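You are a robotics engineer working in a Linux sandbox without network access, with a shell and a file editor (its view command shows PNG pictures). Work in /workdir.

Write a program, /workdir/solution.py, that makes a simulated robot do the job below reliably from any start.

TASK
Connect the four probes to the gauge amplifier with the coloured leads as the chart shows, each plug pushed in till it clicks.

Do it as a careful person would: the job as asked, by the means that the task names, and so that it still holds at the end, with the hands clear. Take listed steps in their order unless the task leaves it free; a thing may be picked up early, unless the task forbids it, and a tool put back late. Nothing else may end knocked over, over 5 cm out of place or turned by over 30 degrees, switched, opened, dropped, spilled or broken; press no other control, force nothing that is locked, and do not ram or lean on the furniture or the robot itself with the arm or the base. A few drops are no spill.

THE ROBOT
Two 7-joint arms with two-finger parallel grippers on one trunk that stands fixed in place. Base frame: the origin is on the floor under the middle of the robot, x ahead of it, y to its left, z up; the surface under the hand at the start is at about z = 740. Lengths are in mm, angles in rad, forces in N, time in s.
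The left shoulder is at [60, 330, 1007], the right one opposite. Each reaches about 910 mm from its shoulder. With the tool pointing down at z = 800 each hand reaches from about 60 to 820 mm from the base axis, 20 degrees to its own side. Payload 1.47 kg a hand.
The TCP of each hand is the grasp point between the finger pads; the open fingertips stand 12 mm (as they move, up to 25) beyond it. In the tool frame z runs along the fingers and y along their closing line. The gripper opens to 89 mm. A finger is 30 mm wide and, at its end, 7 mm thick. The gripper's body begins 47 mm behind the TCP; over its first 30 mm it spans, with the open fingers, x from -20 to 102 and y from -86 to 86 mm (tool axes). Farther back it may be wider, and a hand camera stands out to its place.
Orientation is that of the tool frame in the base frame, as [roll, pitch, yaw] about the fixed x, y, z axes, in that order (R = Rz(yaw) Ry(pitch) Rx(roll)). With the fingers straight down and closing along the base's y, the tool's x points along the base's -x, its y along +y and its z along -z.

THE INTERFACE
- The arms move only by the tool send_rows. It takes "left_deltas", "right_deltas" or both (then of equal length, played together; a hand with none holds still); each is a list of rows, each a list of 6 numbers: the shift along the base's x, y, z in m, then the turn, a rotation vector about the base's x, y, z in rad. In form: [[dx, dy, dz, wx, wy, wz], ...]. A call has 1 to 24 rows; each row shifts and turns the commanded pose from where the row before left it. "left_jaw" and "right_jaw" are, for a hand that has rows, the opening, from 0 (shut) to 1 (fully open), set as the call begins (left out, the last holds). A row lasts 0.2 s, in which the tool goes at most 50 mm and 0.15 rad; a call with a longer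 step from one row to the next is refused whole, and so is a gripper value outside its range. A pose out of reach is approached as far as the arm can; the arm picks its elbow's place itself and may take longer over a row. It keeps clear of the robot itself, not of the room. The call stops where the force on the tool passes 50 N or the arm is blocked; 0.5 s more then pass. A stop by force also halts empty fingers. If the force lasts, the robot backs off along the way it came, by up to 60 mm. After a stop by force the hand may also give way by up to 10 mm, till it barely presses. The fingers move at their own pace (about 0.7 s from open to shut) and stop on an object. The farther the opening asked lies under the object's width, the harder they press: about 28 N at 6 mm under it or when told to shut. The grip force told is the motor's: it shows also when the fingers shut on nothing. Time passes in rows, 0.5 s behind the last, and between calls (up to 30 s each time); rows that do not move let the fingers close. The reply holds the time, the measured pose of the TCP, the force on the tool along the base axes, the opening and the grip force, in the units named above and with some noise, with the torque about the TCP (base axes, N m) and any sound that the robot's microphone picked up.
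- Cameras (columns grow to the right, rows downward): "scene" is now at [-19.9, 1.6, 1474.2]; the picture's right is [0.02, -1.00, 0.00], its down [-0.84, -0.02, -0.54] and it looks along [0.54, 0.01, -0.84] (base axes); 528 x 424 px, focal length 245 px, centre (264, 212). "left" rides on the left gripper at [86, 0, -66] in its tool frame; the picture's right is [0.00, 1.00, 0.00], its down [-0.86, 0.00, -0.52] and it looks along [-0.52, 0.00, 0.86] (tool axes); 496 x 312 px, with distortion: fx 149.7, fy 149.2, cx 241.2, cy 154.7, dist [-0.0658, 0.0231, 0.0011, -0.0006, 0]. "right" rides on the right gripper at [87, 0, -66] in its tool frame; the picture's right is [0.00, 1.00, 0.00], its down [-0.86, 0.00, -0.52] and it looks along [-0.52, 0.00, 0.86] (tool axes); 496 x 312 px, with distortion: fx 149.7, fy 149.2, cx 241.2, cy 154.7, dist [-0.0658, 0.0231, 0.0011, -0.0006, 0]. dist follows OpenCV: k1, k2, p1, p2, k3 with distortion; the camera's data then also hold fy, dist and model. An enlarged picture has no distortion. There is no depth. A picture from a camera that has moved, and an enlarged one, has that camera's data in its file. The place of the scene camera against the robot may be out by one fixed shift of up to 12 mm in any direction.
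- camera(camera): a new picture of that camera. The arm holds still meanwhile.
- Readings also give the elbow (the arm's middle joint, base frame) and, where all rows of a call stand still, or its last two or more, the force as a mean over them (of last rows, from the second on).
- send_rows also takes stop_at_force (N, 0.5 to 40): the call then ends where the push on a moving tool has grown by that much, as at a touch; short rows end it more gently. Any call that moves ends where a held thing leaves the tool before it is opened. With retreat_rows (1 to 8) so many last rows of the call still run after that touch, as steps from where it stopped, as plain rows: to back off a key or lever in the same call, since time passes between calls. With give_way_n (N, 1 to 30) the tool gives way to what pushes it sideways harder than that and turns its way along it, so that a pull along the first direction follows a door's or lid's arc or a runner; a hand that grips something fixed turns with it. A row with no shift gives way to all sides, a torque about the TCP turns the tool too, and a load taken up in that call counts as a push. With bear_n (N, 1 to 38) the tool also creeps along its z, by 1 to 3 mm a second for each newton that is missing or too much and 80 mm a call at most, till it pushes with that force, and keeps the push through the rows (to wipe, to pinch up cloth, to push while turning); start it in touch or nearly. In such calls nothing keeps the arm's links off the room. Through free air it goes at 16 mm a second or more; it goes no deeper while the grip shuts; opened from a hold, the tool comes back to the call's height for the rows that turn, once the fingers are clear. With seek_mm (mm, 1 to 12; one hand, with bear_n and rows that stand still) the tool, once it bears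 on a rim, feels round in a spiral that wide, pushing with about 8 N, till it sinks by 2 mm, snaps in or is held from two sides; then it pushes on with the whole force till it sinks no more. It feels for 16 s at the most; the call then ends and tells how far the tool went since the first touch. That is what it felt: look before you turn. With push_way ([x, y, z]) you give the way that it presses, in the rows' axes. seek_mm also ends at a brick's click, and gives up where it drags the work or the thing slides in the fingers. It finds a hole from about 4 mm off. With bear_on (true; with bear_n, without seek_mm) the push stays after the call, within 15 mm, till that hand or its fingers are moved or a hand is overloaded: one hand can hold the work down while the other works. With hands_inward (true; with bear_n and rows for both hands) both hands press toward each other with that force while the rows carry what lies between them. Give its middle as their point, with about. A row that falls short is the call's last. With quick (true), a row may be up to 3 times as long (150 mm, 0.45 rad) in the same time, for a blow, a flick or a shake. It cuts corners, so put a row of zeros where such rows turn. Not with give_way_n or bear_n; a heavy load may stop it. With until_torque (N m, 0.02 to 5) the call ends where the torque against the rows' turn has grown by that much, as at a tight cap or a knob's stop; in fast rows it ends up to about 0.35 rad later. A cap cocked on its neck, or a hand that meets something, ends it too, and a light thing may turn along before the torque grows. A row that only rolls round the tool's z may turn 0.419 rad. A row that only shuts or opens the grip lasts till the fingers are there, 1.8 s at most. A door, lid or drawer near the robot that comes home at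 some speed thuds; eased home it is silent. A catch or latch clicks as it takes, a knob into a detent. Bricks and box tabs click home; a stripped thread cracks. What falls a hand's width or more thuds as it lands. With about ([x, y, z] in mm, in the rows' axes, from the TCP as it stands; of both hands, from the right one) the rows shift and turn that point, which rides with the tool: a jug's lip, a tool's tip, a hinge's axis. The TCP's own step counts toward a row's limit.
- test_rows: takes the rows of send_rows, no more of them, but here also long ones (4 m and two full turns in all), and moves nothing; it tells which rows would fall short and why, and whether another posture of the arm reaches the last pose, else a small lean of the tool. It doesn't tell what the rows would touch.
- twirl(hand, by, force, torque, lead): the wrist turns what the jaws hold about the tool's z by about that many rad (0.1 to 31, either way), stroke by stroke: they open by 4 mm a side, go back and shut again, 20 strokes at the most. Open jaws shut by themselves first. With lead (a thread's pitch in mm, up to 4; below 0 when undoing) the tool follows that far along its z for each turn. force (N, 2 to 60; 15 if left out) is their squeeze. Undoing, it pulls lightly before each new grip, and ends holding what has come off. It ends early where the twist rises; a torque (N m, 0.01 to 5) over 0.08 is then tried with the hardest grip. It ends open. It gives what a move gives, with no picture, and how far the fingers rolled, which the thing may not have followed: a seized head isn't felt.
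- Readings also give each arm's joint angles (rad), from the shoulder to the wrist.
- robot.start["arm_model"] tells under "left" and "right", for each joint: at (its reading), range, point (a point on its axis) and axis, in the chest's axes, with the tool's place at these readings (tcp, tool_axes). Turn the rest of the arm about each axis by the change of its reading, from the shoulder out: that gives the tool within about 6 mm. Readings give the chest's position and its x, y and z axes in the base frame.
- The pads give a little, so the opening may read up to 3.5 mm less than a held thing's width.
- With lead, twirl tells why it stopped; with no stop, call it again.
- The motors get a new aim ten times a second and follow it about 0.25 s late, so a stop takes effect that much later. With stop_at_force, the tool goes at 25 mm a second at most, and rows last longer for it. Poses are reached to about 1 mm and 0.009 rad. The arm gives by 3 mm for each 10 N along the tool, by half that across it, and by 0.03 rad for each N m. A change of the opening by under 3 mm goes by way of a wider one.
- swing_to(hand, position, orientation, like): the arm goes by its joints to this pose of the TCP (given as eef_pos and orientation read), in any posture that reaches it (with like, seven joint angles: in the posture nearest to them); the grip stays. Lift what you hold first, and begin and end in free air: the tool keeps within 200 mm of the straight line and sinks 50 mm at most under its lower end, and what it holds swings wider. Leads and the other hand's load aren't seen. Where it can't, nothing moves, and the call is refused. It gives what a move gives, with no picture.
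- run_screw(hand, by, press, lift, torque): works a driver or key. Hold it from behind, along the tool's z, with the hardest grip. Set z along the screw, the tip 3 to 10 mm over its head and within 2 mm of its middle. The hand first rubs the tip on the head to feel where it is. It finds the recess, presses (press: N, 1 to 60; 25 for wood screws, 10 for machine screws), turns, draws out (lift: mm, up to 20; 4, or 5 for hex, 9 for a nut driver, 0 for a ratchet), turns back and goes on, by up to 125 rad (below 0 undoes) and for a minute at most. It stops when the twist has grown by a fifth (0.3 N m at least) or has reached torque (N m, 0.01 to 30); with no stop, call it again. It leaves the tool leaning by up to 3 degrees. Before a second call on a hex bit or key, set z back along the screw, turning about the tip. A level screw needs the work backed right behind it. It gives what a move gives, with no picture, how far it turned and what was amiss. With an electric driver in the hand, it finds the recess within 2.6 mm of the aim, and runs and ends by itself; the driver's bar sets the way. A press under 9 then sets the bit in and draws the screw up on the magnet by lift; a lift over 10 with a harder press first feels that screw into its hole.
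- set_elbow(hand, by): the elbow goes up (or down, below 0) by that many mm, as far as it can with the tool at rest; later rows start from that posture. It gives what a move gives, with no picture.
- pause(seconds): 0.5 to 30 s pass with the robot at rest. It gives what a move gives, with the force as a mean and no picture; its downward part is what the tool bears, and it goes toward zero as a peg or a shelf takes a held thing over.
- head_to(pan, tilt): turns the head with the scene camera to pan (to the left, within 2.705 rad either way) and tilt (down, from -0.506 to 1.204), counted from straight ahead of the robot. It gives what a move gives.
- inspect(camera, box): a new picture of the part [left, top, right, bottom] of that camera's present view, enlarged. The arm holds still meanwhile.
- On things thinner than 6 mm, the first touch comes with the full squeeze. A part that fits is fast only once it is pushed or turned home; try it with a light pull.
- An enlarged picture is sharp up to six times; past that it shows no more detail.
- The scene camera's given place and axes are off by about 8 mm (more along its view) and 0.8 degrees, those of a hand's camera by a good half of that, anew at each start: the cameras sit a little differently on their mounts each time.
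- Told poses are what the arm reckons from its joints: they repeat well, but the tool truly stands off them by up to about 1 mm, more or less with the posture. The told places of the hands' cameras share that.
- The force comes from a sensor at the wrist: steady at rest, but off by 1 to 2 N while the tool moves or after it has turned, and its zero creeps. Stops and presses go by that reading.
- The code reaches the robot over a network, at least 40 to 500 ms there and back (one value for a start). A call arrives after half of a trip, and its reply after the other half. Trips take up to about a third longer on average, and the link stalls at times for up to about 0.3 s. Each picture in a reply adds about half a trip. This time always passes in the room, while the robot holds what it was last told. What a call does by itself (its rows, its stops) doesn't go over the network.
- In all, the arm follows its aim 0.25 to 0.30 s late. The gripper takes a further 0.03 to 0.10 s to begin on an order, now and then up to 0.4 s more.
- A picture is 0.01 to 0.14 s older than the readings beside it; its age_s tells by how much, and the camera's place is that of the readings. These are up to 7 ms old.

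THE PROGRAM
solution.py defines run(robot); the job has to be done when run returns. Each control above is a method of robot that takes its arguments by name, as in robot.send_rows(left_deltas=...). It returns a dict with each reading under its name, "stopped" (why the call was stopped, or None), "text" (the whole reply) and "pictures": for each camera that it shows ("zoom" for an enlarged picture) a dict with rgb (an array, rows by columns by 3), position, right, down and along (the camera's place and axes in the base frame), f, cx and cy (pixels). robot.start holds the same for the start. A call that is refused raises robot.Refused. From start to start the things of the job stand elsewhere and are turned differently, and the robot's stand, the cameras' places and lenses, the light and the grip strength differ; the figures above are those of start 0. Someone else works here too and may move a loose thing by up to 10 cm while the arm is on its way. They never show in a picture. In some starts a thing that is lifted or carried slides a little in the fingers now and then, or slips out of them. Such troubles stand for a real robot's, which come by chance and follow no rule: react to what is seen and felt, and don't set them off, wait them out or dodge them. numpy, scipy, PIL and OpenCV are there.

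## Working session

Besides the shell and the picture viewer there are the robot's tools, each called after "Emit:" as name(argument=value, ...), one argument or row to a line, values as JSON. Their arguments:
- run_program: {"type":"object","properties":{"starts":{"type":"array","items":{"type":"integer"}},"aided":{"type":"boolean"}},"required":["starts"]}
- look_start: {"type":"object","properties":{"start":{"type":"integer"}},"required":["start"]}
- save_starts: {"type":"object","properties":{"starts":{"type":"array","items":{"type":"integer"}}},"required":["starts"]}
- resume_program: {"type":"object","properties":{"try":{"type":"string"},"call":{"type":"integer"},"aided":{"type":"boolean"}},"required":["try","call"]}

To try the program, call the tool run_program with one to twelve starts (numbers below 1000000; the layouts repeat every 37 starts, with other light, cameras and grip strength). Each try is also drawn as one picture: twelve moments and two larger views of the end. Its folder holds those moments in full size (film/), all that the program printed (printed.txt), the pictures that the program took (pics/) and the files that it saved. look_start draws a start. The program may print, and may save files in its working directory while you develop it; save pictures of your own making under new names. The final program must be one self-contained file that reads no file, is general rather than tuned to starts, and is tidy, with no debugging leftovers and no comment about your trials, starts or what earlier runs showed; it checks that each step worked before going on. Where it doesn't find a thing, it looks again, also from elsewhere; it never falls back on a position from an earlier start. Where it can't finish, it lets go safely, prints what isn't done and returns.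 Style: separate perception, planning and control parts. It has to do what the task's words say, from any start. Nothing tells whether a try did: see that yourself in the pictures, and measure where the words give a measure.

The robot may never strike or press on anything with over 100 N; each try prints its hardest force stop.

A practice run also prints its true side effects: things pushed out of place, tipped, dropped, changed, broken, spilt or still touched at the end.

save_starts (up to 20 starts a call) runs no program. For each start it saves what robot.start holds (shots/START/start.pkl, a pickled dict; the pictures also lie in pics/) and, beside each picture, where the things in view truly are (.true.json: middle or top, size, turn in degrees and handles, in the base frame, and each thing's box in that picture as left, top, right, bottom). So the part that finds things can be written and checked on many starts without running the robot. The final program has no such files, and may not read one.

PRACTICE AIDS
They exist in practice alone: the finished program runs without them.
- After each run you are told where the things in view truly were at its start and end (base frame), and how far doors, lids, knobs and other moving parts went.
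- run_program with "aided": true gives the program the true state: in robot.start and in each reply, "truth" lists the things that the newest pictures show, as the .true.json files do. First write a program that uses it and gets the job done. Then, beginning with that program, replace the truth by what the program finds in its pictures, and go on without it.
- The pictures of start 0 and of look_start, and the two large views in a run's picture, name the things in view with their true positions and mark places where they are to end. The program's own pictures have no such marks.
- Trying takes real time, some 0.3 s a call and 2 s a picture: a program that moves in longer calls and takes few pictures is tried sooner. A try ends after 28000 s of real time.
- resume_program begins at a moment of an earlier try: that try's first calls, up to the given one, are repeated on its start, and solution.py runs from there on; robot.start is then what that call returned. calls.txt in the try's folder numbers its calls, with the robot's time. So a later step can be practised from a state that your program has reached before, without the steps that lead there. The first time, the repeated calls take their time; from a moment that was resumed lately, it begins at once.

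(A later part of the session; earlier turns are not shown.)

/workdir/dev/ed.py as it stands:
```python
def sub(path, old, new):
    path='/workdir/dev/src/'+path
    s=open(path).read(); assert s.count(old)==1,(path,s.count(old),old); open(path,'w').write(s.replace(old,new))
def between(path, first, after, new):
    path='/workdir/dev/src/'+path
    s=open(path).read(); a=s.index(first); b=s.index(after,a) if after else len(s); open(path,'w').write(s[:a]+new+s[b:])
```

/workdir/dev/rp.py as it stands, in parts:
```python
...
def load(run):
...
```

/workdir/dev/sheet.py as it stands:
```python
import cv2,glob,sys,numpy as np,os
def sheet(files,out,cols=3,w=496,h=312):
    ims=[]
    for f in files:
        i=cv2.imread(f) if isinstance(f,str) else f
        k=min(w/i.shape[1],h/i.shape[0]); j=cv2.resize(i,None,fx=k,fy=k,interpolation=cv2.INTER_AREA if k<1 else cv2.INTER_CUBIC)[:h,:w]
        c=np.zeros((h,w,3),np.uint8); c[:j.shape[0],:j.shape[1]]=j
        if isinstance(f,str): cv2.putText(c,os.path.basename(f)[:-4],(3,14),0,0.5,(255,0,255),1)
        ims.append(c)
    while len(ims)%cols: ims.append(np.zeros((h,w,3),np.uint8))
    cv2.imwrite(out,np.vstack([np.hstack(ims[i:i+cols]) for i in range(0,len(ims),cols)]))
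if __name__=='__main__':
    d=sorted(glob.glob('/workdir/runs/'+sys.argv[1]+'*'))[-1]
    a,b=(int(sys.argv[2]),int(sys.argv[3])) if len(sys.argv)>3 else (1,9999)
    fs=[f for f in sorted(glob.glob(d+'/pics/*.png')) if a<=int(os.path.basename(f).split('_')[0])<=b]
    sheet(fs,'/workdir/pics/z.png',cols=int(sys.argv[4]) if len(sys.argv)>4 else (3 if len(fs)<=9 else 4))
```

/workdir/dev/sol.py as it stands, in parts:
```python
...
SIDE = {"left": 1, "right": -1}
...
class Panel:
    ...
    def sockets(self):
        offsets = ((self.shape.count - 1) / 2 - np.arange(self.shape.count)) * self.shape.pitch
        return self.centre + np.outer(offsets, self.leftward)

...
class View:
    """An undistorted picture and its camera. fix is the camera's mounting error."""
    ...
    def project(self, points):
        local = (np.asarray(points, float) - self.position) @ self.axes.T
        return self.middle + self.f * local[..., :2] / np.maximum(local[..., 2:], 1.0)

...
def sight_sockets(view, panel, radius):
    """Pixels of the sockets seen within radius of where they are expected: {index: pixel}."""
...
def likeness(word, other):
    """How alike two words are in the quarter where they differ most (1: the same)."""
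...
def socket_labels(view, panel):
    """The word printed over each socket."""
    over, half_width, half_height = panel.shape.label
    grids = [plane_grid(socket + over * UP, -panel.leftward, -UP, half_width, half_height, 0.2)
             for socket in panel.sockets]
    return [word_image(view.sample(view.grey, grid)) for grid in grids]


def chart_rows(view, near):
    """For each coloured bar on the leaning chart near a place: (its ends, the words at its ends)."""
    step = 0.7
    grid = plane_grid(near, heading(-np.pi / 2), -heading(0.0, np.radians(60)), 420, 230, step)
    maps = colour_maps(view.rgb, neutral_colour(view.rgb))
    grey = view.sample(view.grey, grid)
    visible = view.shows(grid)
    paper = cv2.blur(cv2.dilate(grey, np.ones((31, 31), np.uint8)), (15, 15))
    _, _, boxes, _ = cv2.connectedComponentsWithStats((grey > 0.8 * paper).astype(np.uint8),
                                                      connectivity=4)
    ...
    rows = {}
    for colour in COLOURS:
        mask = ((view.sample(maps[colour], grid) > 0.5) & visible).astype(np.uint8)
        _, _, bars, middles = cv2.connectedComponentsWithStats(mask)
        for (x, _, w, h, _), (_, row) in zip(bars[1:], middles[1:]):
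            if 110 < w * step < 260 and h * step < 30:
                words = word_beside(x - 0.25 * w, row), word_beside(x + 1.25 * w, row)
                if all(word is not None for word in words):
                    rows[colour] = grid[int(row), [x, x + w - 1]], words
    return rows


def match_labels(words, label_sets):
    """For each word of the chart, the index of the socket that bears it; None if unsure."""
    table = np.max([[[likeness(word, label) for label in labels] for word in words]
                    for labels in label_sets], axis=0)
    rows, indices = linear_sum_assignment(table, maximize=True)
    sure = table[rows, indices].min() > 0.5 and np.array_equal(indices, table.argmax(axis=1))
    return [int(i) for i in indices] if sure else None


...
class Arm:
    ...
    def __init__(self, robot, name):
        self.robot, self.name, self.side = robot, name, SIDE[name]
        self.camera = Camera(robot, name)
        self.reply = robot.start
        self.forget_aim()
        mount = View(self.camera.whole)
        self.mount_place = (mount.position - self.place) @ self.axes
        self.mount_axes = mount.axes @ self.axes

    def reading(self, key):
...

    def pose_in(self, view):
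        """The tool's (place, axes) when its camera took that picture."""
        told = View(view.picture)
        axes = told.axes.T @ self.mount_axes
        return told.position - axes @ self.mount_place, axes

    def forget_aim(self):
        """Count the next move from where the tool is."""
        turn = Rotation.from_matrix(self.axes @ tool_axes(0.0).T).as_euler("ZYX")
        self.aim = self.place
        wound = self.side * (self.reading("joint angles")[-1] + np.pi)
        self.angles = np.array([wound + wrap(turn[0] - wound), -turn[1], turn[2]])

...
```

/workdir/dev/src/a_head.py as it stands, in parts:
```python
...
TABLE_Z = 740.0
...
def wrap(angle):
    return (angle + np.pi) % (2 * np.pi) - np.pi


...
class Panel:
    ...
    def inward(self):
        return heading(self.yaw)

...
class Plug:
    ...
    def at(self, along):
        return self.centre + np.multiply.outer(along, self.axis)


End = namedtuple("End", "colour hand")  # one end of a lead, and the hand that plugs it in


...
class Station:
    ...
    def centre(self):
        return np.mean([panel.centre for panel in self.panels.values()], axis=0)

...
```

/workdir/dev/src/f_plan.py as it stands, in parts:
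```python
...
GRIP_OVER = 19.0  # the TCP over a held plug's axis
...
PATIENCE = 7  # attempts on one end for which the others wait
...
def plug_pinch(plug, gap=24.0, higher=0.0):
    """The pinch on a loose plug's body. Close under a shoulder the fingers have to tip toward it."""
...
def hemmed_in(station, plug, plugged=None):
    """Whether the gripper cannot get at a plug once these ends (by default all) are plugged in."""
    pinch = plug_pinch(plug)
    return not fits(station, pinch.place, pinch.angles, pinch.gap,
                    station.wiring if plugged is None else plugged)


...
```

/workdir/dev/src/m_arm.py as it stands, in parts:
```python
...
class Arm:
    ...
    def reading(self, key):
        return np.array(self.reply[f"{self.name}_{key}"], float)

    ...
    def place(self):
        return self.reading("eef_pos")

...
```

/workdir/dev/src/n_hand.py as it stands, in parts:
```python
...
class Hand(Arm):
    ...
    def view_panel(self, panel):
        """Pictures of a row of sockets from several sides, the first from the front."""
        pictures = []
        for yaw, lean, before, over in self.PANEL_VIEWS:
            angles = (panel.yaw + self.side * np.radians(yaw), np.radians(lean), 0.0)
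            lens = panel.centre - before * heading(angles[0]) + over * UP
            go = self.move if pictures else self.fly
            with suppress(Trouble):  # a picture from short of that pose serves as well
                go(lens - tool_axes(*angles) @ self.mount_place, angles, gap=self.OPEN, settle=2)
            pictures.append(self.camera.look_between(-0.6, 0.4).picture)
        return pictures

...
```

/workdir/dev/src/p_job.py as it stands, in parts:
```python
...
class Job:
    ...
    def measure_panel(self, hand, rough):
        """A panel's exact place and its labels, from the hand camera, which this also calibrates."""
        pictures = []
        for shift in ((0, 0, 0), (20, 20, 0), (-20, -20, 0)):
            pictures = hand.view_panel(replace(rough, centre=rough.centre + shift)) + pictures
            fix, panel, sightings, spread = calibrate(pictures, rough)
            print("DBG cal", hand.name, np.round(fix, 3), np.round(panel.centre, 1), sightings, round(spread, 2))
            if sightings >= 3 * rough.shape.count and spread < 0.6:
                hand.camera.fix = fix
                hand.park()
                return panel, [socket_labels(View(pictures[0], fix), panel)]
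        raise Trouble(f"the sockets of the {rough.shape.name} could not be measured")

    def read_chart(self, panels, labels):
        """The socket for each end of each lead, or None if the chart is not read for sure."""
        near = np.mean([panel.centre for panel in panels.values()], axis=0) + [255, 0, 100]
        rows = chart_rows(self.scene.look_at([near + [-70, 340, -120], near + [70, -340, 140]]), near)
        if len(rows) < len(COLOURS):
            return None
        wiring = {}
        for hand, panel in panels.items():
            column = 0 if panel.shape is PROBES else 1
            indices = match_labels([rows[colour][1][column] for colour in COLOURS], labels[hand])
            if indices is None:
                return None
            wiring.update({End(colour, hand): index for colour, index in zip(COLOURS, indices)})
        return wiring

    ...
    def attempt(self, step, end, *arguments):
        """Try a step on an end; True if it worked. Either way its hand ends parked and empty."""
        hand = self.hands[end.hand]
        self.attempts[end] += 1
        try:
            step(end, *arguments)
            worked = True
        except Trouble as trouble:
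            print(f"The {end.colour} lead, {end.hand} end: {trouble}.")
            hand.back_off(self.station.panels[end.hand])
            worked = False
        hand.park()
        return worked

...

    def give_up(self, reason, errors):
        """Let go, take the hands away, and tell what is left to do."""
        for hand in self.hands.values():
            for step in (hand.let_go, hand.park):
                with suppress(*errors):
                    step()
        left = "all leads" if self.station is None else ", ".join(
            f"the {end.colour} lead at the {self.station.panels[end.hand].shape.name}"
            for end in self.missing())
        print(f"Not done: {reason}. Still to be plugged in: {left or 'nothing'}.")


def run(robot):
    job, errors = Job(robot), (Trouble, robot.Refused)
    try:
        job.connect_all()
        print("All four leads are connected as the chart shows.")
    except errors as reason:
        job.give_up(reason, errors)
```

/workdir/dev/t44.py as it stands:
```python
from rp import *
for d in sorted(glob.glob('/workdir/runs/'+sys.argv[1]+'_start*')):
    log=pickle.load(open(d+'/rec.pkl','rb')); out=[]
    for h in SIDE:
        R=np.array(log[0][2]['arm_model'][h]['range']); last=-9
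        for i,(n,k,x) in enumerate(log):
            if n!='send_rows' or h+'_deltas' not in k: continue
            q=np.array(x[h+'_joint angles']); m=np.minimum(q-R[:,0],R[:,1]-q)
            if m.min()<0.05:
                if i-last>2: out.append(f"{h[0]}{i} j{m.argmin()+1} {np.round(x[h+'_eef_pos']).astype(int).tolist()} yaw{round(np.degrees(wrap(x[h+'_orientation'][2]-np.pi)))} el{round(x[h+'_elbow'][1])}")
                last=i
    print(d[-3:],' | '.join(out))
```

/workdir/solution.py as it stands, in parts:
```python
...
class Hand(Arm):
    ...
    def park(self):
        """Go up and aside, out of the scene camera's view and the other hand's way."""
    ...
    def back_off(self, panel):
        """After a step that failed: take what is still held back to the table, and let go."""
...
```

```bash
cd /workdir/dev && grep -h "DBG cal" ../runs/0{22,31}_*/log.txt | awk '{print $3,$(NF-1),$NF}' | sort | uniq -c | sort -k4 -n | tail -8; grep "DBG cal\|DBG held\|---" ../runs/031_start183/log.txt | cut -c1-120; cat > t45.py <<'E'
from rp import *
log,job,view=load('031_start183'); st=job.station
idx=[i for i,(n,k,x) in enumerate(log[:30]) if n=='inspect' and k['camera']=='right']
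P=st.panels['right']; ims=[]
for i in idx:
    v=view(i); s=sight_sockets(v,P,3); print(i,v.picture.get('age_s'),np.array(log[i-1][2]['right_eef_pos']),{k:((v.project(P.sockets[k])-p)*np.linalg.norm(P.sockets[k]-v.position)/v.f).round(1).tolist() for k,p in s.items()})
    print('   ',np.array(log[i-1][2]['right_joint angles']),len(log[i-1][1]['right_deltas']),log[i-1][2]['t'], job.hands['right'].pose_in(v)[0])
E
python3 t45.py
```

```text
      2 cal 20 0.17
      1 cal 20 0.18
      1 cal 25 0.2
      1 cal 25 0.22
      1 cal 25 0.29
      1 cal 25 0.31
      1 cal 25 0.32
      1 cal 25 0.41
16 DBG cal left [ 2.664 -1.246 -0.698  0.001  0.007  0.002] [504.5  91.4 846.4] 20 0.16
27 DBG cal right [-2.602  1.828 -5.024 -0.01  -0.008  0.004] [ 505.  -210.6  790.9] 25 0.41
33 DBG --- blue left None 8 8 49
46 DBG --- blue right None 8 8 79
60 DBG --- blue right None 8 8 104
68 DBG held [ 0.4 -0.5 -3.2] -2.1 0.71 14.1
77 DBG --- blue left None 7 7 134
91 DBG --- green right None 7 7 156
99 DBG held [ 0.4 -0.6 -2.7] -1.4 0.75 14.1
108 DBG --- red right None 6 6 186
116 DBG held [ 0.4 -0.8 -2. ] -2.8 0.72 14.1
125 DBG --- blue left None 5 5 215
138 DBG --- blue left None 5 5 237
146 DBG held [ 0.5  0.4 -0.7] -0.5 0.8 14.1
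155 DBG --- red left None 4 4 268
163 DBG held [0.7 0.6 0.1] 0.3 0.84 14.1
172 DBG --- green left None 3 3 297
180 DBG held [ 0.6  0.4 -0.7] -0.5 0.82 14.1
189 DBG --- yellow left None 2 2 327
197 DBG held [ 0.4  0.6 -0.1] -0.1 0.84 14.1
206 DBG --- yellow right None 1 1 356
214 DBG held [-0.9 -0.8 -1.4] -1.6 0.8 13.6
19 0.089 [ 423.7 -204.9  903.8] {0: [-0.1, 0.2], 1: [-0.3, 0.2], 2: [-0.5, 0.1], 3: [-0.5, 0.0], 4: [-0.3, 0.0]}
    [ 1.26 -0.65 -0.9   2.72 -1.12  0.73 -1.96] 13 32.2 [ 423.52 -205.26  904.45]
21 0.075 [ 433.4 -155.   909.6] {0: [0.3, -0.6], 1: [0.1, -0.3], 2: [0.0, -0.2], 3: [0.0, -0.1], 4: [0.2, 0.1]}
    [ 1.37 -0.24 -0.73  2.45 -0.76  0.92 -1.31] 8 34.6 [ 433.84 -155.66  910.09]
23 0.079 [ 423.  -165.   888.1] {0: [0.4, 0.2], 1: [0.3, 0.2], 2: [0.2, 0.1], 3: [0.2, 0.0], 4: [0.4, -0.1]}
    [ 1.31 -0.26 -0.61  2.62 -1.19  0.87 -1.06] 5 36.5 [ 423.4  -165.44  888.6 ]
25 0.074 [ 427.6 -205.9  876.6] {0: [-0.5, 1.0], 1: [-0.6, 0.8], 2: [-0.6, 0.6], 3: [-0.5, 0.4], 4: [-0.3, 0.3]}
    [ 1.15 -0.51 -0.87  2.82 -1.74  0.51 -1.39] 7 38.8 [ 427.24 -205.97  877.41]
27 0.089 [ 470.5 -205.1  897.1] {0: [0.6, -1.0], 1: [0.2, -0.9], 2: [0.2, -0.6], 3: [0.1, -0.6], 4: [0.2, -0.4]}
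    [ 1.81 -0.4  -1.44  2.28 -0.48  0.98 -2.49] 8 41.2 [ 470.48 -205.12  897.7 ]
```

```bash
cd /workdir/dev && python3 - <<'E'
from ed import *
between('m_arm.py','    def pose_in(','    def forget_aim(','')
sub('m_arm.py','''        mount = View(self.camera.whole)
        self.mount_place = (mount.position - self.place) @ self.axes
        self.mount_axes = mount.axes @ self.axes
''','''        self.camera_mount = (View(self.camera.whole).position - self.place) @ self.axes
''')
sub('n_hand.py','self.mount_place','self.camera_mount')
sub('d_chart.py','''near a place: (its ends, the words at its ends)."""''','''near a place: the words at its two ends."""''')
sub('d_chart.py','rows[colour] = grid[int(row), [x, x + w - 1]], words','rows[colour] = words')
sub('d_chart.py','def match_labels(words, label_sets):','def match_labels(words, labels):')
sub('d_chart.py','''    table = np.max([[[likeness(word, label) for label in labels] for word in words]
                    for labels in label_sets], axis=0)
''','''    table = np.array([[likeness(word, label) for label in labels] for word in words])
''')
sub('p_job.py','[socket_labels(View(pictures[0], fix), panel)]','socket_labels(View(pictures[0], fix), panel)')
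sub('p_job.py','rows[colour][1][column]','rows[colour][column]')
E
cat > final.sh <<'E'
#!/bin/bash
# final.sh: joins the source parts, without the diagnostic lines, into solution.py
cd /workdir; cat dev/src/*.py > dev/sol.py; grep -v DBG dev/sol.py > solution.py; python3 -c "import solution"
E
chmod +x final.sh; ./final.sh; cd ..; awk 'length>100' solution.py | wc -l; awk 'length>110{print FILENAME": "FNR": "$0}' solution.py; python3 -m pyflakes solution.py 2>&1 | head; python3 - <<'E'
import ast,re
src=open('/workdir/solution.py').read(); t=ast.parse(src)
names=set()
for n in ast.walk(t):
    if isinstance(n,(ast.FunctionDef,ast.ClassDef)): names.add(n.name)
    if isinstance(n,ast.Name) and isinstance(n.ctx,ast.Store): names.add(n.id)
    if isinstance(n,ast.Attribute) and isinstance(n.ctx,ast.Store): names.add(n.attr)
    if isinstance(n,ast.alias): names.add(n.asname or n.name)
print([n for n in names if len(re.findall(r'\b'+n+r'\b',src))<2])
for f in ast.walk(t):
    if isinstance(f,ast.FunctionDef):
        st={n.id for n in ast.walk(f) if isinstance(n,ast.Name) and isinstance(n.ctx,ast.Store)}|{a.arg for a in f.args.args}
        ld={n.id for n in ast.walk(f) if isinstance(n,ast.Name) and isinstance(n.ctx,ast.Load)}
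        if st-ld-{'_','self'}: print(f.name,st-ld)
E
```

```text
62
solution.py: 506:         ends = [np.where(crosses, columns, x.max()).min(axis=1), np.where(crosses, columns, x.min()).max(axis=1)]
solution.py: 507:         left, right = ndimage.map_coordinates(self.row_sums[name], [[rows, rows], ends], order=1, mode="nearest")
solution.py: 1017:         heel = np.array([*target, TABLE_Z]) + (((abreast - target) @ panel.inward[:2]).max() + 5) * panel.inward
solution.py: 1034:     hover = plug_pinch(replace(plug, yaw=plug.yaw + turn), higher=max(height - plug.centre[2] - GRIP_OVER, 40))
solution.py: 1074:     stuck = [end for end in loose if attempts[end] < PATIENCE and hemmed_in(station, loose[end], station.seated)]
solution.py: 1232:                 self.reply = self.robot.swing_to(hand=self.name, position=self.place.tolist(), like=list(joints),
solution.py: 1541:             if seen and np.linalg.norm(seen.centre - plug.centre) < 15 and abs(wrap(seen.yaw - plug.yaw)) < 0.5:
python3.13: No module named pyflakes
['__getattr__', 'run']
```

```bash
cd /workdir/dev && python3 - <<'E'
from ed import *
sub('e_plugs.py','''        ends = [np.where(crosses, columns, x.max()).min(axis=1), np.where(crosses, columns, x.min()).max(axis=1)]
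        left, right = ndimage.map_coordinates(self.row_sums[name], [[rows, rows], ends], order=1, mode="nearest")
''','''        first = np.where(crosses, columns, x.max()).min(axis=1)
        last = np.where(crosses, columns, x.min()).max(axis=1)
        left, right = ndimage.map_coordinates(self.row_sums[name], [[rows, rows], [first, last]],
                                              order=1, mode="nearest")
''')
sub('f_plan.py','''        heel = np.array([*target, TABLE_Z]) + (((abreast - target) @ panel.inward[:2]).max() + 5) * panel.inward
''','''        behind = ((abreast - target) @ panel.inward[:2]).max() + 5
        heel = np.array([*target, TABLE_Z]) + behind * panel.inward
''')
sub('f_plan.py','''    hover = plug_pinch(replace(plug, yaw=plug.yaw + turn), higher=max(height - plug.centre[2] - GRIP_OVER, 40))
''','''    higher = max(height - plug.centre[2] - GRIP_OVER, 40)
    hover = plug_pinch(replace(plug, yaw=plug.yaw + turn), higher=higher)
''')
sub('f_plan.py','''    stuck = [end for end in loose if attempts[end] < PATIENCE and hemmed_in(station, loose[end], station.seated)]
''','''    stuck = [end for end in loose
             if attempts[end] < PATIENCE and hemmed_in(station, loose[end], station.seated)]
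''')
sub('m_arm.py','''                self.reply = self.robot.swing_to(hand=self.name, position=self.place.tolist(), like=list(joints),
                                                 orientation=self.reading("orientation").tolist())
''','''                self.reply = self.robot.swing_to(hand=self.name, position=self.place.tolist(),
                                                 orientation=self.reading("orientation").tolist(),
                                                 like=list(joints))
''')
sub('p_job.py','''            if seen and np.linalg.norm(seen.centre - plug.centre) < 15 and abs(wrap(seen.yaw - plug.yaw)) < 0.5:
''','''            if seen and seen.lies_like(plug):
''')
sub('a_head.py','''        return self.centre + np.multiply.outer(along, self.axis)
''','''        return self.centre + np.multiply.outer(along, self.axis)

    def lies_like(self, other):
        return np.linalg.norm(self.centre - other.centre) < 15 and abs(wrap(self.yaw - other.yaw)) < 0.5
''')
between('p_job.py','    def give_up(','        left = "all leads"','''    def give_up(self, reason):
        """Let go, take the hands away, and tell what is left to do."""
        for hand in self.hands.values():
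            for step in (hand.let_go, hand.park):
                with suppress(Trouble, self.robot.Refused):
                    step()
''')
sub('p_job.py','''    job, errors = Job(robot), (Trouble, robot.Refused)
''','''    job = Job(robot)
''')
sub('p_job.py','''    except errors as reason:
        job.give_up(reason, errors)''','''    except Exception as reason:  # whatever went wrong, the hands have to end open and clear
        job.give_up(reason)''')
E
sed -i 's/^        job.give_up(reason)$/        import traceback; print(traceback.format_exc())  # DBG\n&/' src/p_job.py; tail -12 src/p_job.py; cd .. && dev/build.sh dev/dbg.py
```

```text
            for end in self.missing())
        print(f"Not done: {reason}. Still to be plugged in: {left or 'nothing'}.")


def run(robot):
    job = Job(robot)
    try:
        job.connect_all()
        print("All four leads are connected as the chart shows.")
    except Exception as reason:  # whatever went wrong, the hands have to end open and clear
        import traceback; print(traceback.format_exc())  # DBG
        job.give_up(reason)
```

Emit:
run_program(
  starts=[207,199,220,202,198,200,201,203,205,208,209,210],
)

```text
start 207: the program ran to its end; ended at 297 s after 181 calls; force stops 0; side effects: none; picture: runs/034_start207/film.png
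truly, at the start (base frame, mm): red lead middle [378.0, -140.0, 742.0]; red plug middle [371.0, 147.0, 747.0], turned -177.0 degrees; red plug middle [423.0, -421.0, 747.0], turned 14.0 degrees; yellow lead middle [289.0, -93.0, 742.0]; yellow plug middle [301.0, 192.0, 747.0], turned 2.0 degrees; yellow plug middle [276.0, -379.0, 747.0], turned 2.0 degrees; blue lead middle [428.0, -48.0, 743.0]; blue plug middle [435.0, 228.0, 747.0], turned 178.0 degrees; blue plug middle [420.0, -324.0, 747.0], turned -1.0 degrees; green lead middle [326.0, 25.0, 742.0]; green plug middle [302.0, 303.0, 747.0], turned 162.0 degrees; green plug middle [350.0, -251.0, 747.0], turned 8.0 degrees; wiring chart middle [763.0, -54.0, 908.0], turned -91.0 degrees
truly, at the end (base frame, mm): red lead middle [390.0, -17.0, 773.0]; red plug middle [491.0, 168.0, 846.0], turned -94.0 degrees; red plug middle [491.0, -210.0, 792.0], turned -85.0 degrees; yellow lead middle [357.0, 13.0, 777.0]; yellow plug middle [491.0, 116.0, 846.0], turned 60.0 degrees; yellow plug middle [491.0, -118.0, 791.0], turned -106.0 degrees; blue lead middle [394.0, -111.0, 774.0]; blue plug middle [491.0, 64.0, 846.0], turned 89.0 degrees; blue plug middle [491.0, -301.0, 793.0], turned -88.0 degrees; green lead middle [362.0, -58.0, 776.0]; green plug middle [491.0, 12.0, 846.0], turned -88.0 degrees; green plug middle [491.0, -164.0, 792.0], turned 89.0 degrees; rest post middle [435.0, 760.0, 778.0], turned -90.0 degrees; data tag middle [360.0, 760.0, 757.0], turned -90.0 degrees; clamp sleeve middle [510.0, 760.0, 801.0], turned -90.0 degrees
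181 All four leads are connected as the chart shows.

start 199: the program ran to its end; ended at 423 s after 209 calls; force stops 0; side effects: none; picture: runs/034_start199/film.png
truly, at the start (base frame, mm): red lead middle [546.0, -193.0, 742.0]; red plug middle [564.0, 92.0, 747.0], turned 176.0 degrees; red plug middle [534.0, -478.0, 747.0], turned 1.0 degrees; yellow lead middle [397.0, -152.0, 742.0]; yellow plug middle [389.0, 134.0, 747.0], turned 5.0 degrees; yellow plug middle [406.0, -437.0, 747.0], turned 6.0 degrees; blue lead middle [512.0, -70.0, 743.0]; blue plug middle [519.0, 209.0, 747.0], turned -179.0 degrees; blue plug middle [499.0, -349.0, 747.0], turned -4.0 degrees; green lead middle [482.0, -95.0, 743.0]; green plug middle [439.0, 181.0, 747.0], turned 11.0 degrees; green plug middle [541.0, -366.0, 747.0], turned -162.0 degrees
truly, at the end (base frame, mm): red lead middle [490.0, -25.0, 777.0]; red plug middle [591.0, 168.0, 846.0], turned -92.0 degrees; red plug middle [591.0, -210.0, 792.0], turned 93.0 degrees; yellow lead middle [457.0, 13.0, 778.0]; yellow plug middle [591.0, 116.0, 846.0], turned -84.0 degrees; yellow plug middle [591.0, -118.0, 792.0], turned -92.0 degrees; blue lead middle [489.0, -116.0, 781.0]; blue plug middle [591.0, 64.0, 846.0], turned -130.0 degrees; blue plug middle [591.0, -302.0, 793.0], turned -74.0 degrees; green lead middle [474.0, -98.0, 776.0]; green plug middle [591.0, 12.0, 846.0], turned -90.0 degrees; green plug middle [591.0, -164.0, 792.0], turned 81.0 degrees; data tag middle [460.0, 760.0, 757.0], turned -90.0 degrees; rest post middle [535.0, 760.0, 778.0], turned -90.0 degrees
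209 All four leads are connected as the chart shows.

start 220: the program ran to its end; ended at 426 s after 222 calls; force stops 0; side effects: none; picture: runs/034_start220/film.png
truly, at the start (base frame, mm): red lead middle [393.0, -158.0, 742.0]; red plug middle [394.0, 128.0, 747.0], turned 179.0 degrees; red plug middle [395.0, -443.0, 747.0], turned 1.0 degrees; yellow lead middle [265.0, -140.0, 742.0]; yellow plug middle [269.0, 146.0, 747.0], turned 3.0 degrees; yellow plug middle [261.0, -425.0, 747.0], turned 3.0 degrees; blue lead middle [456.0, -91.0, 743.0]; blue plug middle [453.0, 187.0, 747.0], turned -180.0 degrees; blue plug middle [463.0, -368.0, 747.0], turned 2.0 degrees; green lead middle [324.0, 13.0, 742.0]; green plug middle [332.0, 291.0, 747.0], turned 163.0 degrees; green plug middle [317.0, -264.0, 747.0], turned 2.0 degrees; wiring chart middle [769.0, -61.0, 908.0], turned -89.0 degrees
truly, at the end (base frame, mm): red lead middle [392.0, -22.0, 773.0]; red plug middle [491.0, 168.0, 846.0], turned -89.0 degrees; red plug middle [491.0, -210.0, 792.0], turned 92.0 degrees; yellow lead middle [357.0, 12.0, 778.0]; yellow plug middle [491.0, 116.0, 846.0], turned -86.0 degrees; yellow plug middle [491.0, -118.0, 792.0], turned -92.0 degrees; blue lead middle [393.0, -116.0, 774.0]; blue plug middle [491.0, 64.0, 846.0], turned -89.0 degrees; blue plug middle [491.0, -302.0, 792.0], turned 89.0 degrees; green lead middle [361.0, -61.0, 776.0]; green plug middle [491.0, 12.0, 846.0], turned -92.0 degrees; green plug middle [491.0, -164.0, 792.0], turned 96.0 degrees; rest post middle [435.0, 760.0, 778.0], turned -90.0 degrees; data tag middle [360.0, 760.0, 757.0], turned -90.0 degrees; clamp sleeve middle [510.0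, 760.0, 801.0], turned -90.0 degrees
222 All four leads are connected as the chart shows.

start 202: the program ran to its end; ended at 476 s after 267 calls; force stops 0; side effects: none; picture: runs/034_start202/film.png
truly, at the start (base frame, mm): red lead middle [409.0, 18.0, 742.0]; red plug middle [467.0, 296.0, 747.0], turned 164.0 degrees; red plug middle [387.0, -265.0, 747.0], turned -2.0 degrees; yellow lead middle [275.0, -234.0, 742.0]; yellow plug middle [236.0, 49.0, 747.0], turned 12.0 degrees; yellow plug middle [315.0, -517.0, 747.0], turned 12.0 degrees; blue lead middle [433.0, -106.0, 743.0]; blue plug middle [458.0, 168.0, 747.0], turned 170.0 degrees; blue plug middle [412.0, -382.0, 747.0], turned -6.0 degrees; green lead middle [357.0, -153.0, 742.0]; green plug middle [343.0, 125.0, 747.0], turned 161.0 degrees; green plug middle [372.0, -430.0, 747.0], turned 7.0 degrees; wiring chart middle [763.0, -90.0, 908.0], turned -90.0 degrees
truly, at the end (base frame, mm): red lead middle [392.0, -71.0, 774.0]; red plug middle [491.0, 118.0, 846.0], turned -87.0 degrees; red plug middle [490.0, -260.0, 793.0], turned 86.0 degrees; yellow lead middle [357.0, -37.0, 778.0]; yellow plug middle [491.0, 66.0, 846.0], turned -79.0 degrees; yellow plug middle [491.0, -168.0, 792.0], turned -91.0 degrees; blue lead middle [390.0, -167.0, 778.0]; blue plug middle [491.0, 14.0, 846.0], turned -88.0 degrees; blue plug middle [491.0, -352.0, 792.0], turned 90.0 degrees; green lead middle [364.0, -108.0, 774.0]; green plug middle [491.0, -38.0, 846.0], turned -88.0 degrees; green plug middle [491.0, -214.0, 792.0], turned -88.0 degrees; rest post middle [435.0, 710.0, 778.0], turned -90.0 degrees; data tag middle [360.0, 710.0, 757.0], turned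 -90.0 degrees; clamp sleeve middle [510.0, 710.0, 801.0], turned -90.0 degrees; rest post middle [435.0, 780.0, 778.0], turned -90.0 degrees
267 All four leads are connected as the chart shows.

start 198: the program ran to its end; ended at 373 s after 182 calls; force stops 0; side effects: none; picture: runs/034_start198/film.png
truly, at the start (base frame, mm): red lead middle [474.0, -97.0, 742.0]; red plug middle [415.0, 181.0, 747.0], turned -169.0 degrees; red plug middle [544.0, -373.0, 747.0], turned 14.0 degrees; yellow lead middle [335.0, 120.0, 742.0]; yellow plug middle [365.0, 405.0, 747.0], turned 7.0 degrees; yellow plug middle [306.0, -164.0, 747.0], turned 4.0 degrees; blue lead middle [462.0, 97.0, 743.0]; blue plug middle [478.0, 370.0, 747.0], turned -175.0 degrees; blue plug middle [467.0, -164.0, 747.0], turned 24.0 degrees; green lead middle [328.0, -48.0, 743.0]; green plug middle [292.0, 208.0, 747.0], turned -13.0 degrees; green plug middle [404.0, -305.0, 747.0], turned 7.0 degrees; wiring chart middle [809.0, -10.0, 908.0], turned -90.0 degrees
truly, at the end (base frame, mm): red lead middle [440.0, 30.0, 774.0]; red plug middle [541.0, 218.0, 846.0], turned -92.0 degrees; red plug middle [541.0, -160.0, 792.0], turned 93.0 degrees; yellow lead middle [406.0, 56.0, 778.0]; yellow plug middle [541.0, 166.0, 846.0], turned -89.0 degrees; yellow plug middle [541.0, -68.0, 792.0], turned -104.0 degrees; blue lead middle [443.0, -64.0, 775.0]; blue plug middle [541.0, 114.0, 846.0], turned -98.0 degrees; blue plug middle [541.0, -252.0, 792.0], turned 90.0 degrees; green lead middle [411.0, -17.0, 776.0]; green plug middle [541.0, 62.0, 846.0], turned -90.0 degrees; green plug middle [541.0, -114.0, 792.0], turned -89.0 degrees; data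 tag middle [410.0, 810.0, 757.0], turned -90.0 degrees
182 All four leads are connected as the chart shows.

start 200: the program ran to its end; ended at 391 s after 233 calls; force stops 0; side effects: none; picture: runs/034_start200/film.png
truly, at the start (base frame, mm): red lead middle [448.0, 82.0, 742.0]; red plug middle [452.0, 369.0, 747.0], turned 179.0 degrees; red plug middle [449.0, -203.0, 747.0], turned 1.0 degrees; yellow lead middle [310.0, -138.0, 743.0]; yellow plug middle [259.0, 141.0, 747.0], turned 11.0 degrees; yellow plug middle [365.0, -415.0, 747.0], turned -177.0 degrees; blue lead middle [406.0, -93.0, 743.0]; blue plug middle [396.0, 184.0, 747.0], turned -178.0 degrees; blue plug middle [420.0, -370.0, 747.0], turned 3.0 degrees; green lead middle [352.0, -30.0, 743.0]; green plug middle [353.0, 246.0, 747.0], turned 1.0 degrees; green plug middle [351.0, -303.0, 748.0], turned -158.0 degrees; wiring chart middle [759.0, -10.0, 908.0], turned -90.0 degrees
truly, at the end (base frame, mm): red lead middle [388.0, 25.0, 781.0]; red plug middle [491.0, 218.0, 846.0], turned -89.0 degrees; red plug middle [491.0, -160.0, 792.0], turned 92.0 degrees; yellow lead middle [361.0, 51.0, 777.0]; yellow plug middle [491.0, 166.0, 846.0], turned 89.0 degrees; yellow plug middle [491.0, -68.0, 792.0], turned -92.0 degrees; blue lead middle [394.0, -67.0, 771.0]; blue plug middle [491.0, 114.0, 845.0], turned -76.0 degrees; blue plug middle [491.0, -252.0, 792.0], turned -88.0 degrees; green lead middle [368.0, 0.0, 773.0]; green plug middle [491.0, 62.0, 846.0], turned -85.0 degrees; green plug middle [491.0, -114.0, 792.0], turned 96.0 degrees; rest post middle [435.0, 810.0, 778.0], turned -90.0 degrees; data tag middle [360.0, 810.0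, 757.0], turned -90.0 degrees
233 All four leads are connected as the chart shows.

start 201: the program ran to its end; ended at 396 s after 210 calls; force stops 0; side effects: none; picture: runs/034_start201/film.png
truly, at the start (base frame, mm): red lead middle [432.0, -133.0, 742.0]; red plug middle [460.0, 151.0, 747.0], turned -9.0 degrees; red plug middle [413.0, -418.0, 747.0], turned -1.0 degrees; yellow lead middle [257.0, -14.0, 742.0]; yellow plug middle [237.0, 271.0, 747.0], turned 8.0 degrees; yellow plug middle [278.0, -299.0, 747.0], turned 8.0 degrees; blue lead middle [464.0, -92.0, 744.0]; blue plug middle [445.0, 183.0, 749.0], turned -3.0 degrees; blue plug middle [453.0, -368.0, 747.0], turned 178.0 degrees; green lead middle [325.0, -125.0, 742.0]; green plug middle [332.0, 154.0, 747.0], turned 163.0 degrees; green plug middle [319.0, -402.0, 747.0], turned 2.0 degrees; wiring chart middle [763.0, -21.0, 908.0], turned -90.0 degrees
truly, at the end (base frame, mm): red lead middle [391.0, -18.0, 774.0]; red plug middle [491.0, 168.0, 846.0], turned -93.0 degrees; red plug middle [491.0, -210.0, 792.0], turned 91.0 degrees; yellow lead middle [357.0, 13.0, 778.0]; yellow plug middle [491.0, 116.0, 846.0], turned -106.0 degrees; yellow plug middle [491.0, -118.0, 792.0], turned -93.0 degrees; blue lead middle [391.0, -117.0, 776.0]; blue plug middle [491.0, 64.0, 846.0], turned -90.0 degrees; blue plug middle [491.0, -302.0, 792.0], turned 86.0 degrees; green lead middle [361.0, -59.0, 776.0]; green plug middle [491.0, 12.0, 846.0], turned -82.0 degrees; green plug middle [491.0, -164.0, 792.0], turned -92.0 degrees; rest post middle [435.0, 760.0, 778.0], turned -90.0 degrees; data tag middle [360.0, 760.0, 757.0], turned -90.0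 degrees; clamp sleeve middle [510.0, 760.0, 801.0], turned -90.0 degrees
210 All four leads are connected as the chart shows.

start 203: the program ran to its end; ended at 489 s after 238 calls; force stops 0; side effects: none; picture: runs/034_start203/film.png
truly, at the start (base frame, mm): red lead middle [455.0, 74.0, 742.0]; red plug middle [434.0, 360.0, 747.0], turned -176.0 degrees; red plug middle [479.0, -210.0, 747.0], turned 5.0 degrees; yellow lead middle [434.0, -63.0, 742.0]; yellow plug middle [376.0, 217.0, 747.0], turned 15.0 degrees; yellow plug middle [491.0, -342.0, 747.0], turned 15.0 degrees; blue lead middle [526.0, -16.0, 743.0]; blue plug middle [518.0, 261.0, 747.0], turned -179.0 degrees; blue plug middle [538.0, -294.0, 747.0], turned 3.0 degrees; green lead middle [569.0, -34.0, 742.0]; green plug middle [568.0, 245.0, 747.0], turned 165.0 degrees; green plug middle [571.0, -311.0, 747.0], turned 3.0 degrees
truly, at the end (base frame, mm): red lead middle [489.0, 35.0, 773.0]; red plug middle [591.0, 218.0, 846.0], turned 64.0 degrees; red plug middle [591.0, -160.0, 792.0], turned -88.0 degrees; yellow lead middle [457.0, 62.0, 779.0]; yellow plug middle [591.0, 166.0, 846.0], turned -103.0 degrees; yellow plug middle [591.0, -68.0, 792.0], turned -84.0 degrees; blue lead middle [494.0, -62.0, 774.0]; blue plug middle [591.0, 114.0, 846.0], turned -83.0 degrees; blue plug middle [591.0, -252.0, 793.0], turned -87.0 degrees; green lead middle [463.0, 0.0, 776.0]; green plug middle [591.0, 62.0, 846.0], turned 83.0 degrees; green plug middle [591.0, -114.0, 792.0], turned -89.0 degrees
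238 All four leads are connected as the chart shows.

start 205: the program ran to its end; ended at 392 s after 222 calls; force stops 0; side effects: none; picture: runs/034_start205/film.png
truly, at the start (base frame, mm): red lead middle [538.0, 0.0, 743.0]; red plug middle [524.0, 283.0, 747.0], turned -177.0 degrees; red plug middle [562.0, -284.0, 747.0], turned 2.0 degrees; yellow lead middle [364.0, -120.0, 743.0]; yellow plug middle [324.0, 161.0, 747.0], turned 10.0 degrees; yellow plug middle [416.0, -401.0, 747.0], turned 18.0 degrees; blue lead middle [522.0, -117.0, 743.0]; blue plug middle [547.0, 157.0, 747.0], turned 172.0 degrees; blue plug middle [510.0, -395.0, 747.0], turned -4.0 degrees; green lead middle [389.0, -33.0, 743.0]; green plug middle [375.0, 244.0, 747.0], turned 4.0 degrees; green plug middle [405.0, -307.0, 748.0], turned -155.0 degrees
truly, at the end (base frame, mm): red lead middle [489.0, -15.0, 773.0]; red plug middle [591.0, 168.0, 846.0], turned -86.0 degrees; red plug middle [591.0, -210.0, 792.0], turned 83.0 degrees; yellow lead middle [459.0, -16.0, 778.0]; yellow plug middle [591.0, 116.0, 846.0], turned -84.0 degrees; yellow plug middle [591.0, -118.0, 792.0], turned -92.0 degrees; blue lead middle [493.0, -111.0, 773.0]; blue plug middle [591.0, 64.0, 845.0], turned -74.0 degrees; blue plug middle [591.0, -302.0, 792.0], turned 54.0 degrees; green lead middle [464.0, -42.0, 778.0]; green plug middle [591.0, 12.0, 846.0], turned -93.0 degrees; green plug middle [591.0, -164.0, 793.0], turned -85.0 degrees; data tag middle [460.0, 760.0, 757.0], turned -90.0 degrees; rest post middle [535.0, 760.0, 778.0], turned -90.0 degrees
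222 All four leads are connected as the chart shows.

start 208: the program ran to its end; ended at 504 s after 298 calls; force stops 0; side effects: none; picture: runs/034_start208/film.png
truly, at the start (base frame, mm): red lead middle [407.0, 92.0, 742.0]; red plug middle [445.0, 376.0, 747.0], turned 172.0 degrees; red plug middle [373.0, -191.0, 747.0], turned -6.0 degrees; yellow lead middle [331.0, 72.0, 742.0]; yellow plug middle [355.0, 357.0, 747.0], turned -1.0 degrees; yellow plug middle [307.0, -213.0, 747.0], turned -1.0 degrees; blue lead middle [468.0, 88.0, 742.0]; blue plug middle [504.0, 363.0, 747.0], turned 172.0 degrees; blue plug middle [433.0, -186.0, 747.0], turned -4.0 degrees; green lead middle [445.0, -70.0, 749.0]; green plug middle [454.0, 208.0, 747.0], turned -179.0 degrees; green plug middle [416.0, -344.0, 747.0], turned -9.0 degrees; wiring chart middle [761.0, 52.0, 908.0], turned -88.0 degrees
truly, at the end (base frame, mm): red lead middle [400.0, 56.0, 779.0]; red plug middle [491.0, 218.0, 846.0], turned 92.0 degrees; red plug middle [491.0, -160.0, 792.0], turned -91.0 degrees; yellow lead middle [360.0, 61.0, 775.0]; yellow plug middle [491.0, 166.0, 846.0], turned -72.0 degrees; yellow plug middle [491.0, -68.0, 792.0], turned -90.0 degrees; blue lead middle [421.0, -79.0, 774.0]; blue plug middle [491.0, 114.0, 846.0], turned -84.0 degrees; blue plug middle [491.0, -252.0, 792.0], turned -90.0 degrees; green lead middle [418.0, -70.0, 783.0]; green plug middle [491.0, 62.0, 846.0], turned -91.0 degrees; green plug middle [491.0, -114.0, 793.0], turned 94.0 degrees; rest post middle [435.0, 810.0, 778.0], turned -90.0 degrees; data tag middle [360.0, 810.0, 757.0], turned -90.0 degrees
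298 All four leads are connected as the chart shows.

start 209: the program ran to its end; ended at 355 s after 182 calls; force stops 0; side effects: none; picture: runs/034_start209/film.png
truly, at the start (base frame, mm): red lead middle [372.0, -94.0, 742.0]; red plug middle [380.0, 192.0, 747.0], turned 178.0 degrees; red plug middle [368.0, -380.0, 747.0], turned 0.0 degrees; yellow lead middle [242.0, -47.0, 742.0]; yellow plug middle [261.0, 238.0, 747.0], turned 0.0 degrees; yellow plug middle [224.0, -333.0, 747.0], turned 0.0 degrees; blue lead middle [423.0, 111.0, 743.0]; blue plug middle [435.0, 388.0, 747.0], turned 177.0 degrees; blue plug middle [416.0, -167.0, 747.0], turned -1.0 degrees; green lead middle [349.0, 37.0, 742.0]; green plug middle [382.0, 313.0, 747.0], turned 163.0 degrees; green plug middle [318.0, -239.0, 747.0], turned -4.0 degrees; wiring chart middle [769.0, -20.0, 908.0], turned -91.0 degrees
truly, at the end (base frame, mm): red lead middle [390.0, 29.0, 774.0]; red plug middle [491.0, 218.0, 846.0], turned -90.0 degrees; red plug middle [491.0, -160.0, 792.0], turned 80.0 degrees; yellow lead middle [357.0, 62.0, 778.0]; yellow plug middle [491.0, 166.0, 846.0], turned -84.0 degrees; yellow plug middle [491.0, -68.0, 792.0], turned -93.0 degrees; blue lead middle [393.0, -65.0, 774.0]; blue plug middle [491.0, 114.0, 846.0], turned -89.0 degrees; blue plug middle [491.0, -252.0, 792.0], turned 92.0 degrees; green lead middle [360.0, -13.0, 775.0]; green plug middle [491.0, 62.0, 846.0], turned 67.0 degrees; green plug middle [491.0, -114.0, 792.0], turned -90.0 degrees; rest post middle [435.0, 810.0, 778.0], turned -90.0 degrees; data tag middle [360.0, 810.0, 757.0], turned -90.0 degrees
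182 All four leads are connected as the chart shows.

start 210: the program ran to its end; ended at 395 s after 219 calls; force stops 0; side effects: none; picture: runs/034_start210/film.png
truly, at the start (base frame, mm): red lead middle [469.0, -87.0, 742.0]; red plug middle [484.0, 199.0, 747.0], turned 177.0 degrees; red plug middle [458.0, -372.0, 747.0], turned -2.0 degrees; yellow lead middle [419.0, 162.0, 742.0]; yellow plug middle [472.0, 442.0, 747.0], turned -10.0 degrees; yellow plug middle [349.0, -112.0, 747.0], turned -13.0 degrees; blue lead middle [516.0, -22.0, 743.0]; blue plug middle [520.0, 256.0, 747.0], turned 179.0 degrees; blue plug middle [516.0, -300.0, 747.0], turned 0.0 degrees; green lead middle [365.0, 16.0, 746.0]; green plug middle [340.0, 292.0, 747.0], turned -174.0 degrees; green plug middle [404.0, -256.0, 747.0], turned 8.0 degrees
truly, at the end (base frame, mm): red lead middle [440.0, 78.0, 774.0]; red plug middle [540.0, 268.0, 846.0], turned -92.0 degrees; red plug middle [541.0, -110.0, 792.0], turned 69.0 degrees; yellow lead middle [408.0, 100.0, 776.0]; yellow plug middle [541.0, 216.0, 845.0], turned -82.0 degrees; yellow plug middle [541.0, -18.0, 792.0], turned 83.0 degrees; blue lead middle [444.0, -15.0, 775.0]; blue plug middle [541.0, 164.0, 846.0], turned 104.0 degrees; blue plug middle [541.0, -202.0, 792.0], turned 80.0 degrees; green lead middle [410.0, 52.0, 782.0]; green plug middle [541.0, 112.0, 846.0], turned 91.0 degrees; green plug middle [541.0, -64.0, 792.0], turned -88.0 degrees
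219 All four leads are connected as the chart shows.
```

```bash
cd /workdir/dev && cat > t46.py <<'E'
from rp import *
from collections import Counter
for d in sorted(glob.glob('/workdir/runs/'+sys.argv[1]+'_start*')):
    log=pickle.load(open(d+'/rec.pkl','rb')); W=open(d+'/log.txt').read().splitlines()
    S=Counter(l for n,k,x in log for l in x.get('text','').splitlines() if l.startswith('heard'))
    F=max((np.linalg.norm(x[h+'_wrist_force']),i) for i,(n,k,x) in enumerate(log) if n=='send_rows' for h in SIDE)
    c=Counter(w.split()[2] for w in W if 'DBG' in w)
    print(d[-3:],dict(S),'F',round(F[0]),F[1],{k:c[k] for k in ('---','shift','rake','held','reseat','posture') if c[k]})
    for w in W[:-1]:
        if 'DBG' not in w: print('     ',w[:140])
E
python3 t46.py 034; python3 t44.py 034 | cut -c1-330
```

```text
198 {'heard: snap': 8} F 16 42 {'---': 9, 'shift': 1, 'held': 8}
199 {'heard: snap': 8} F 19 69 {'---': 11, 'shift': 2, 'rake': 1, 'held': 8, 'posture': 1}
200 {'heard: snap': 8} F 19 158 {'---': 13, 'shift': 4, 'rake': 1, 'held': 8}
201 {'heard: snap': 8} F 18 152 {'---': 11, 'shift': 1, 'rake': 2, 'held': 8}
202 {'heard: snap': 8} F 17 164 {'---': 16, 'shift': 7, 'rake': 1, 'held': 8}
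      39 The blue lead, left end: something is under the fingers.
203 {'heard: snap': 8} F 15 214 {'---': 13, 'shift': 3, 'rake': 2, 'held': 8, 'posture': 2}
205 {'heard: snap': 8} F 19 147 {'---': 12, 'shift': 3, 'rake': 1, 'held': 8, 'posture': 2}
207 {'heard: snap': 8} F 25 176 {'---': 8, 'held': 8, 'reseat': 1}
208 {'heard: snap': 8} F 17 169 {'---': 18, 'shift': 9, 'rake': 1, 'held': 8}
209 {'heard: snap': 8} F 20 141 {'---': 9, 'shift': 1, 'held': 8}
210 {'heard: snap': 8} F 17 212 {'---': 12, 'shift': 2, 'rake': 2, 'held': 8, 'posture': 1}
220 {'heard: snap': 8} F 17 215 {'---': 12, 'shift': 3, 'rake': 1, 'held': 8}
      83 The blue lead, left end: the fingers closed to 16 mm, not 14 mm.
198 r39 j7 [510, -250, 811] yaw0 el-281
199 r26 j7 [589, -214, 896] yaw0 el-262 | r66 j7 [559, -209, 811] yaw0 el-267 | r149 j7 [568, -300, 813] yaw0 el-311
200 l202 j4 [258, 268, 791] yaw105 el328 | r80 j7 [458, -159, 810] yaw0 el-232 | r83 j7 [480, -160, 811] yaw0 el-229
201 l177 j4 [239, 261, 832] yaw92 el320
202 r113 j7 [460, -261, 811] yaw0 el-297 | r178 j7 [461, -350, 811] yaw0 el-313
203 r26 j7 [557, -161, 896] yaw0 el-224
205 r211 j7 [559, -164, 811] yaw0 el-220
207 r56 j7 [461, -210, 812] yaw0 el-270 | r91 j7 [460, -300, 811] yaw-1 el-303 | r155 j4 [277, -337, 791] yaw-98 el-353
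208 r211 j7 [460, -250, 811] yaw0 el-286
209 r74 j7 [462, -253, 810] yaw0 el-297 | r166 j4 [233, -267, 833] yaw-99 el-377
210 l192 j7 [507, 267, 865] yaw0 el289
220 r113 j7 [459, -209, 810] yaw0 el-259 | r208 j4 [272, -334, 791] yaw-97 el-380
```

```bash
cd /workdir/dev && python3 - <<'E'
from ed import *
between('p_job.py','    def give_up(','        left = "all leads"','''    def give_up(self, reason):
        """Lay down what is held, take the hands away, and tell what is left to do."""
        for name, hand in self.hands.items():
            with suppress(Trouble, self.robot.Refused):
                if hand.hold:
                    hand.back_off(self.station.panels[name])
                hand.park()
''')
sub('p_job.py','except Trouble as trouble:','except (Trouble, self.robot.Refused) as trouble:')
sub('p_job.py','the hands have to end open and clear','the hands have to end empty and clear')
E
./final.sh; cd ..; grep -c DBG solution.py; grep -n "print(\|open(\|import \|truth" solution.py; grep -n "#" solution.py | grep -v "=====" | cut -c1-140; wc -l solution.py
```

```text
0
6:from collections import Counter, namedtuple
7:from contextlib import suppress
8:from dataclasses import dataclass, field, replace
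9:from itertools import permutations, product
11:import cv2
12:import numpy as np
13:from scipy import ndimage
14:from scipy.optimize import least_squares, linear_sum_assignment, minimize
15:from scipy.spatial.transform import Rotation
822:def footprint(plug):
840:    found = [np.zeros((0, 3))] + [footprint(other) for other in layout.plugs if other is not plug]
1019:    lead = np.vstack([footprint(plug)[:, :2], line + CABLE_RADIUS * panel.inward[:2]])
1606:            print(f"The {end.colour} lead, {end.hand} end: {trouble}.")
1647:        print(f"Not done: {reason}. Still to be plugged in: {left or 'nothing'}.")
1654:        print("All four leads are connected as the chart shows.")
18:# Shapes
23:EDGE_DEPTH = 320.0  # the table's edge before the sockets
27:# A plug, as (place along its axis, radius), counted from the middle of the coloured body.
36:HOME_WITHIN = 1.7  # how well a picture tells that a plug is all the way in
40:FINGER_REACH = 24.5  # fingertips beyond the TCP when nearly shut
43:FINGER_BACK = (8.0, 13.5, 8.0)  # its thicker part: half width, thickness, height over the tip
53:    height: float  # of the sockets over the table
54:    top: float  # of the housing over the table
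55:    plinth: float  # height of what juts out under the sockets
57:    shove: float  # how far a slack lead, when plugged in here, may push its other end
58:    label: tuple  # a socket's label: height over the socket, half width, half height
59:    rings: tuple  # (outer radius, brightness), from the middle outward
133:End = namedtuple("End", "colour hand")  # one end of a lead, and the hand that plugs it in
175:# Perception: pictures
265:# Perception: the sockets
397:# Perception: the chart
471:# Perception: plugs and cables
732:# Planning
735:GRIP_BEHIND = 4.0  # the TCP behind the middle of a held plug's body
736:GRIP_OVER = 19.0  # the TCP over a held plug's axis
739:CLEAR_Z = TABLE_Z + 200.0  # the fingers pass over the whole station
740:TURN_DISTANCE = 130.0  # before the sockets, where the hand can turn freely
741:LOOP_DEPTH = 190.0  # before the sockets, as far as the cables of connected leads hang
742:BENCH_DEPTH = 220.0  # before the sockets, as far as plugs may be laid
743:BENCH_WIDTH = 300.0  # the same to the side of a row's middle
744:PATIENCE = 7  # attempts on one end for which the others wait
747:SHOULDER = np.array([60.0, 330.0])  # the left one, seen from above
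748:FOLDED_REACH = 195.0  # from under the shoulder, as near as an upright tool gets to the table
749:WRIST_HEIGHT = 250.0  # over the TCP
751:# The fingers' outline: height over the TCP, half width beside the opening, half depth.
753:# The gripper's body, the box on its front and its camera: opposite corners in the tool's axes.
766:    run_up: float = 0.0  # the fingers come down this far ahead and plough their way back
904:    deeper = min(3.0, plug.centre[2] - LYING_Z)  # the height of a raised plug is less sure
1093:# Control: arms and cameras
1250:# Control: handling the leads
1259:    STAND_OFF = 16.0  # of the pin from the socket while the plug is looked at
1260:    AIM_OFFSETS = ((0, 0), (0, 0), (0, 2.5), (0, -2.5), (2.5, 0), (-2.5, 0))  # (left, up)
1262:                   (0, 0, 110, 170))  # yaw and lean in degrees, the camera before and over the row
1267:        self.room = self.OPEN  # how far the fingers may open where they are
1268:        self.hold = None  # the pinch by which something is held
1283:            self.follow([(self.aim + 3 * UP, self.angles + [self.side * 0.12, 0, 0])])  # off the wrist's stop
1293:            with suppress(Trouble):  # a picture from short of that pose serves as well
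1350:        self.feel(place + 4 * UP, 6, step=2.5)  # a pinched cable must not be jammed against the table
1434:# The job
1655:    except Exception as reason:  # whatever went wrong, the hands have to end empty and clear
1656 solution.py
```

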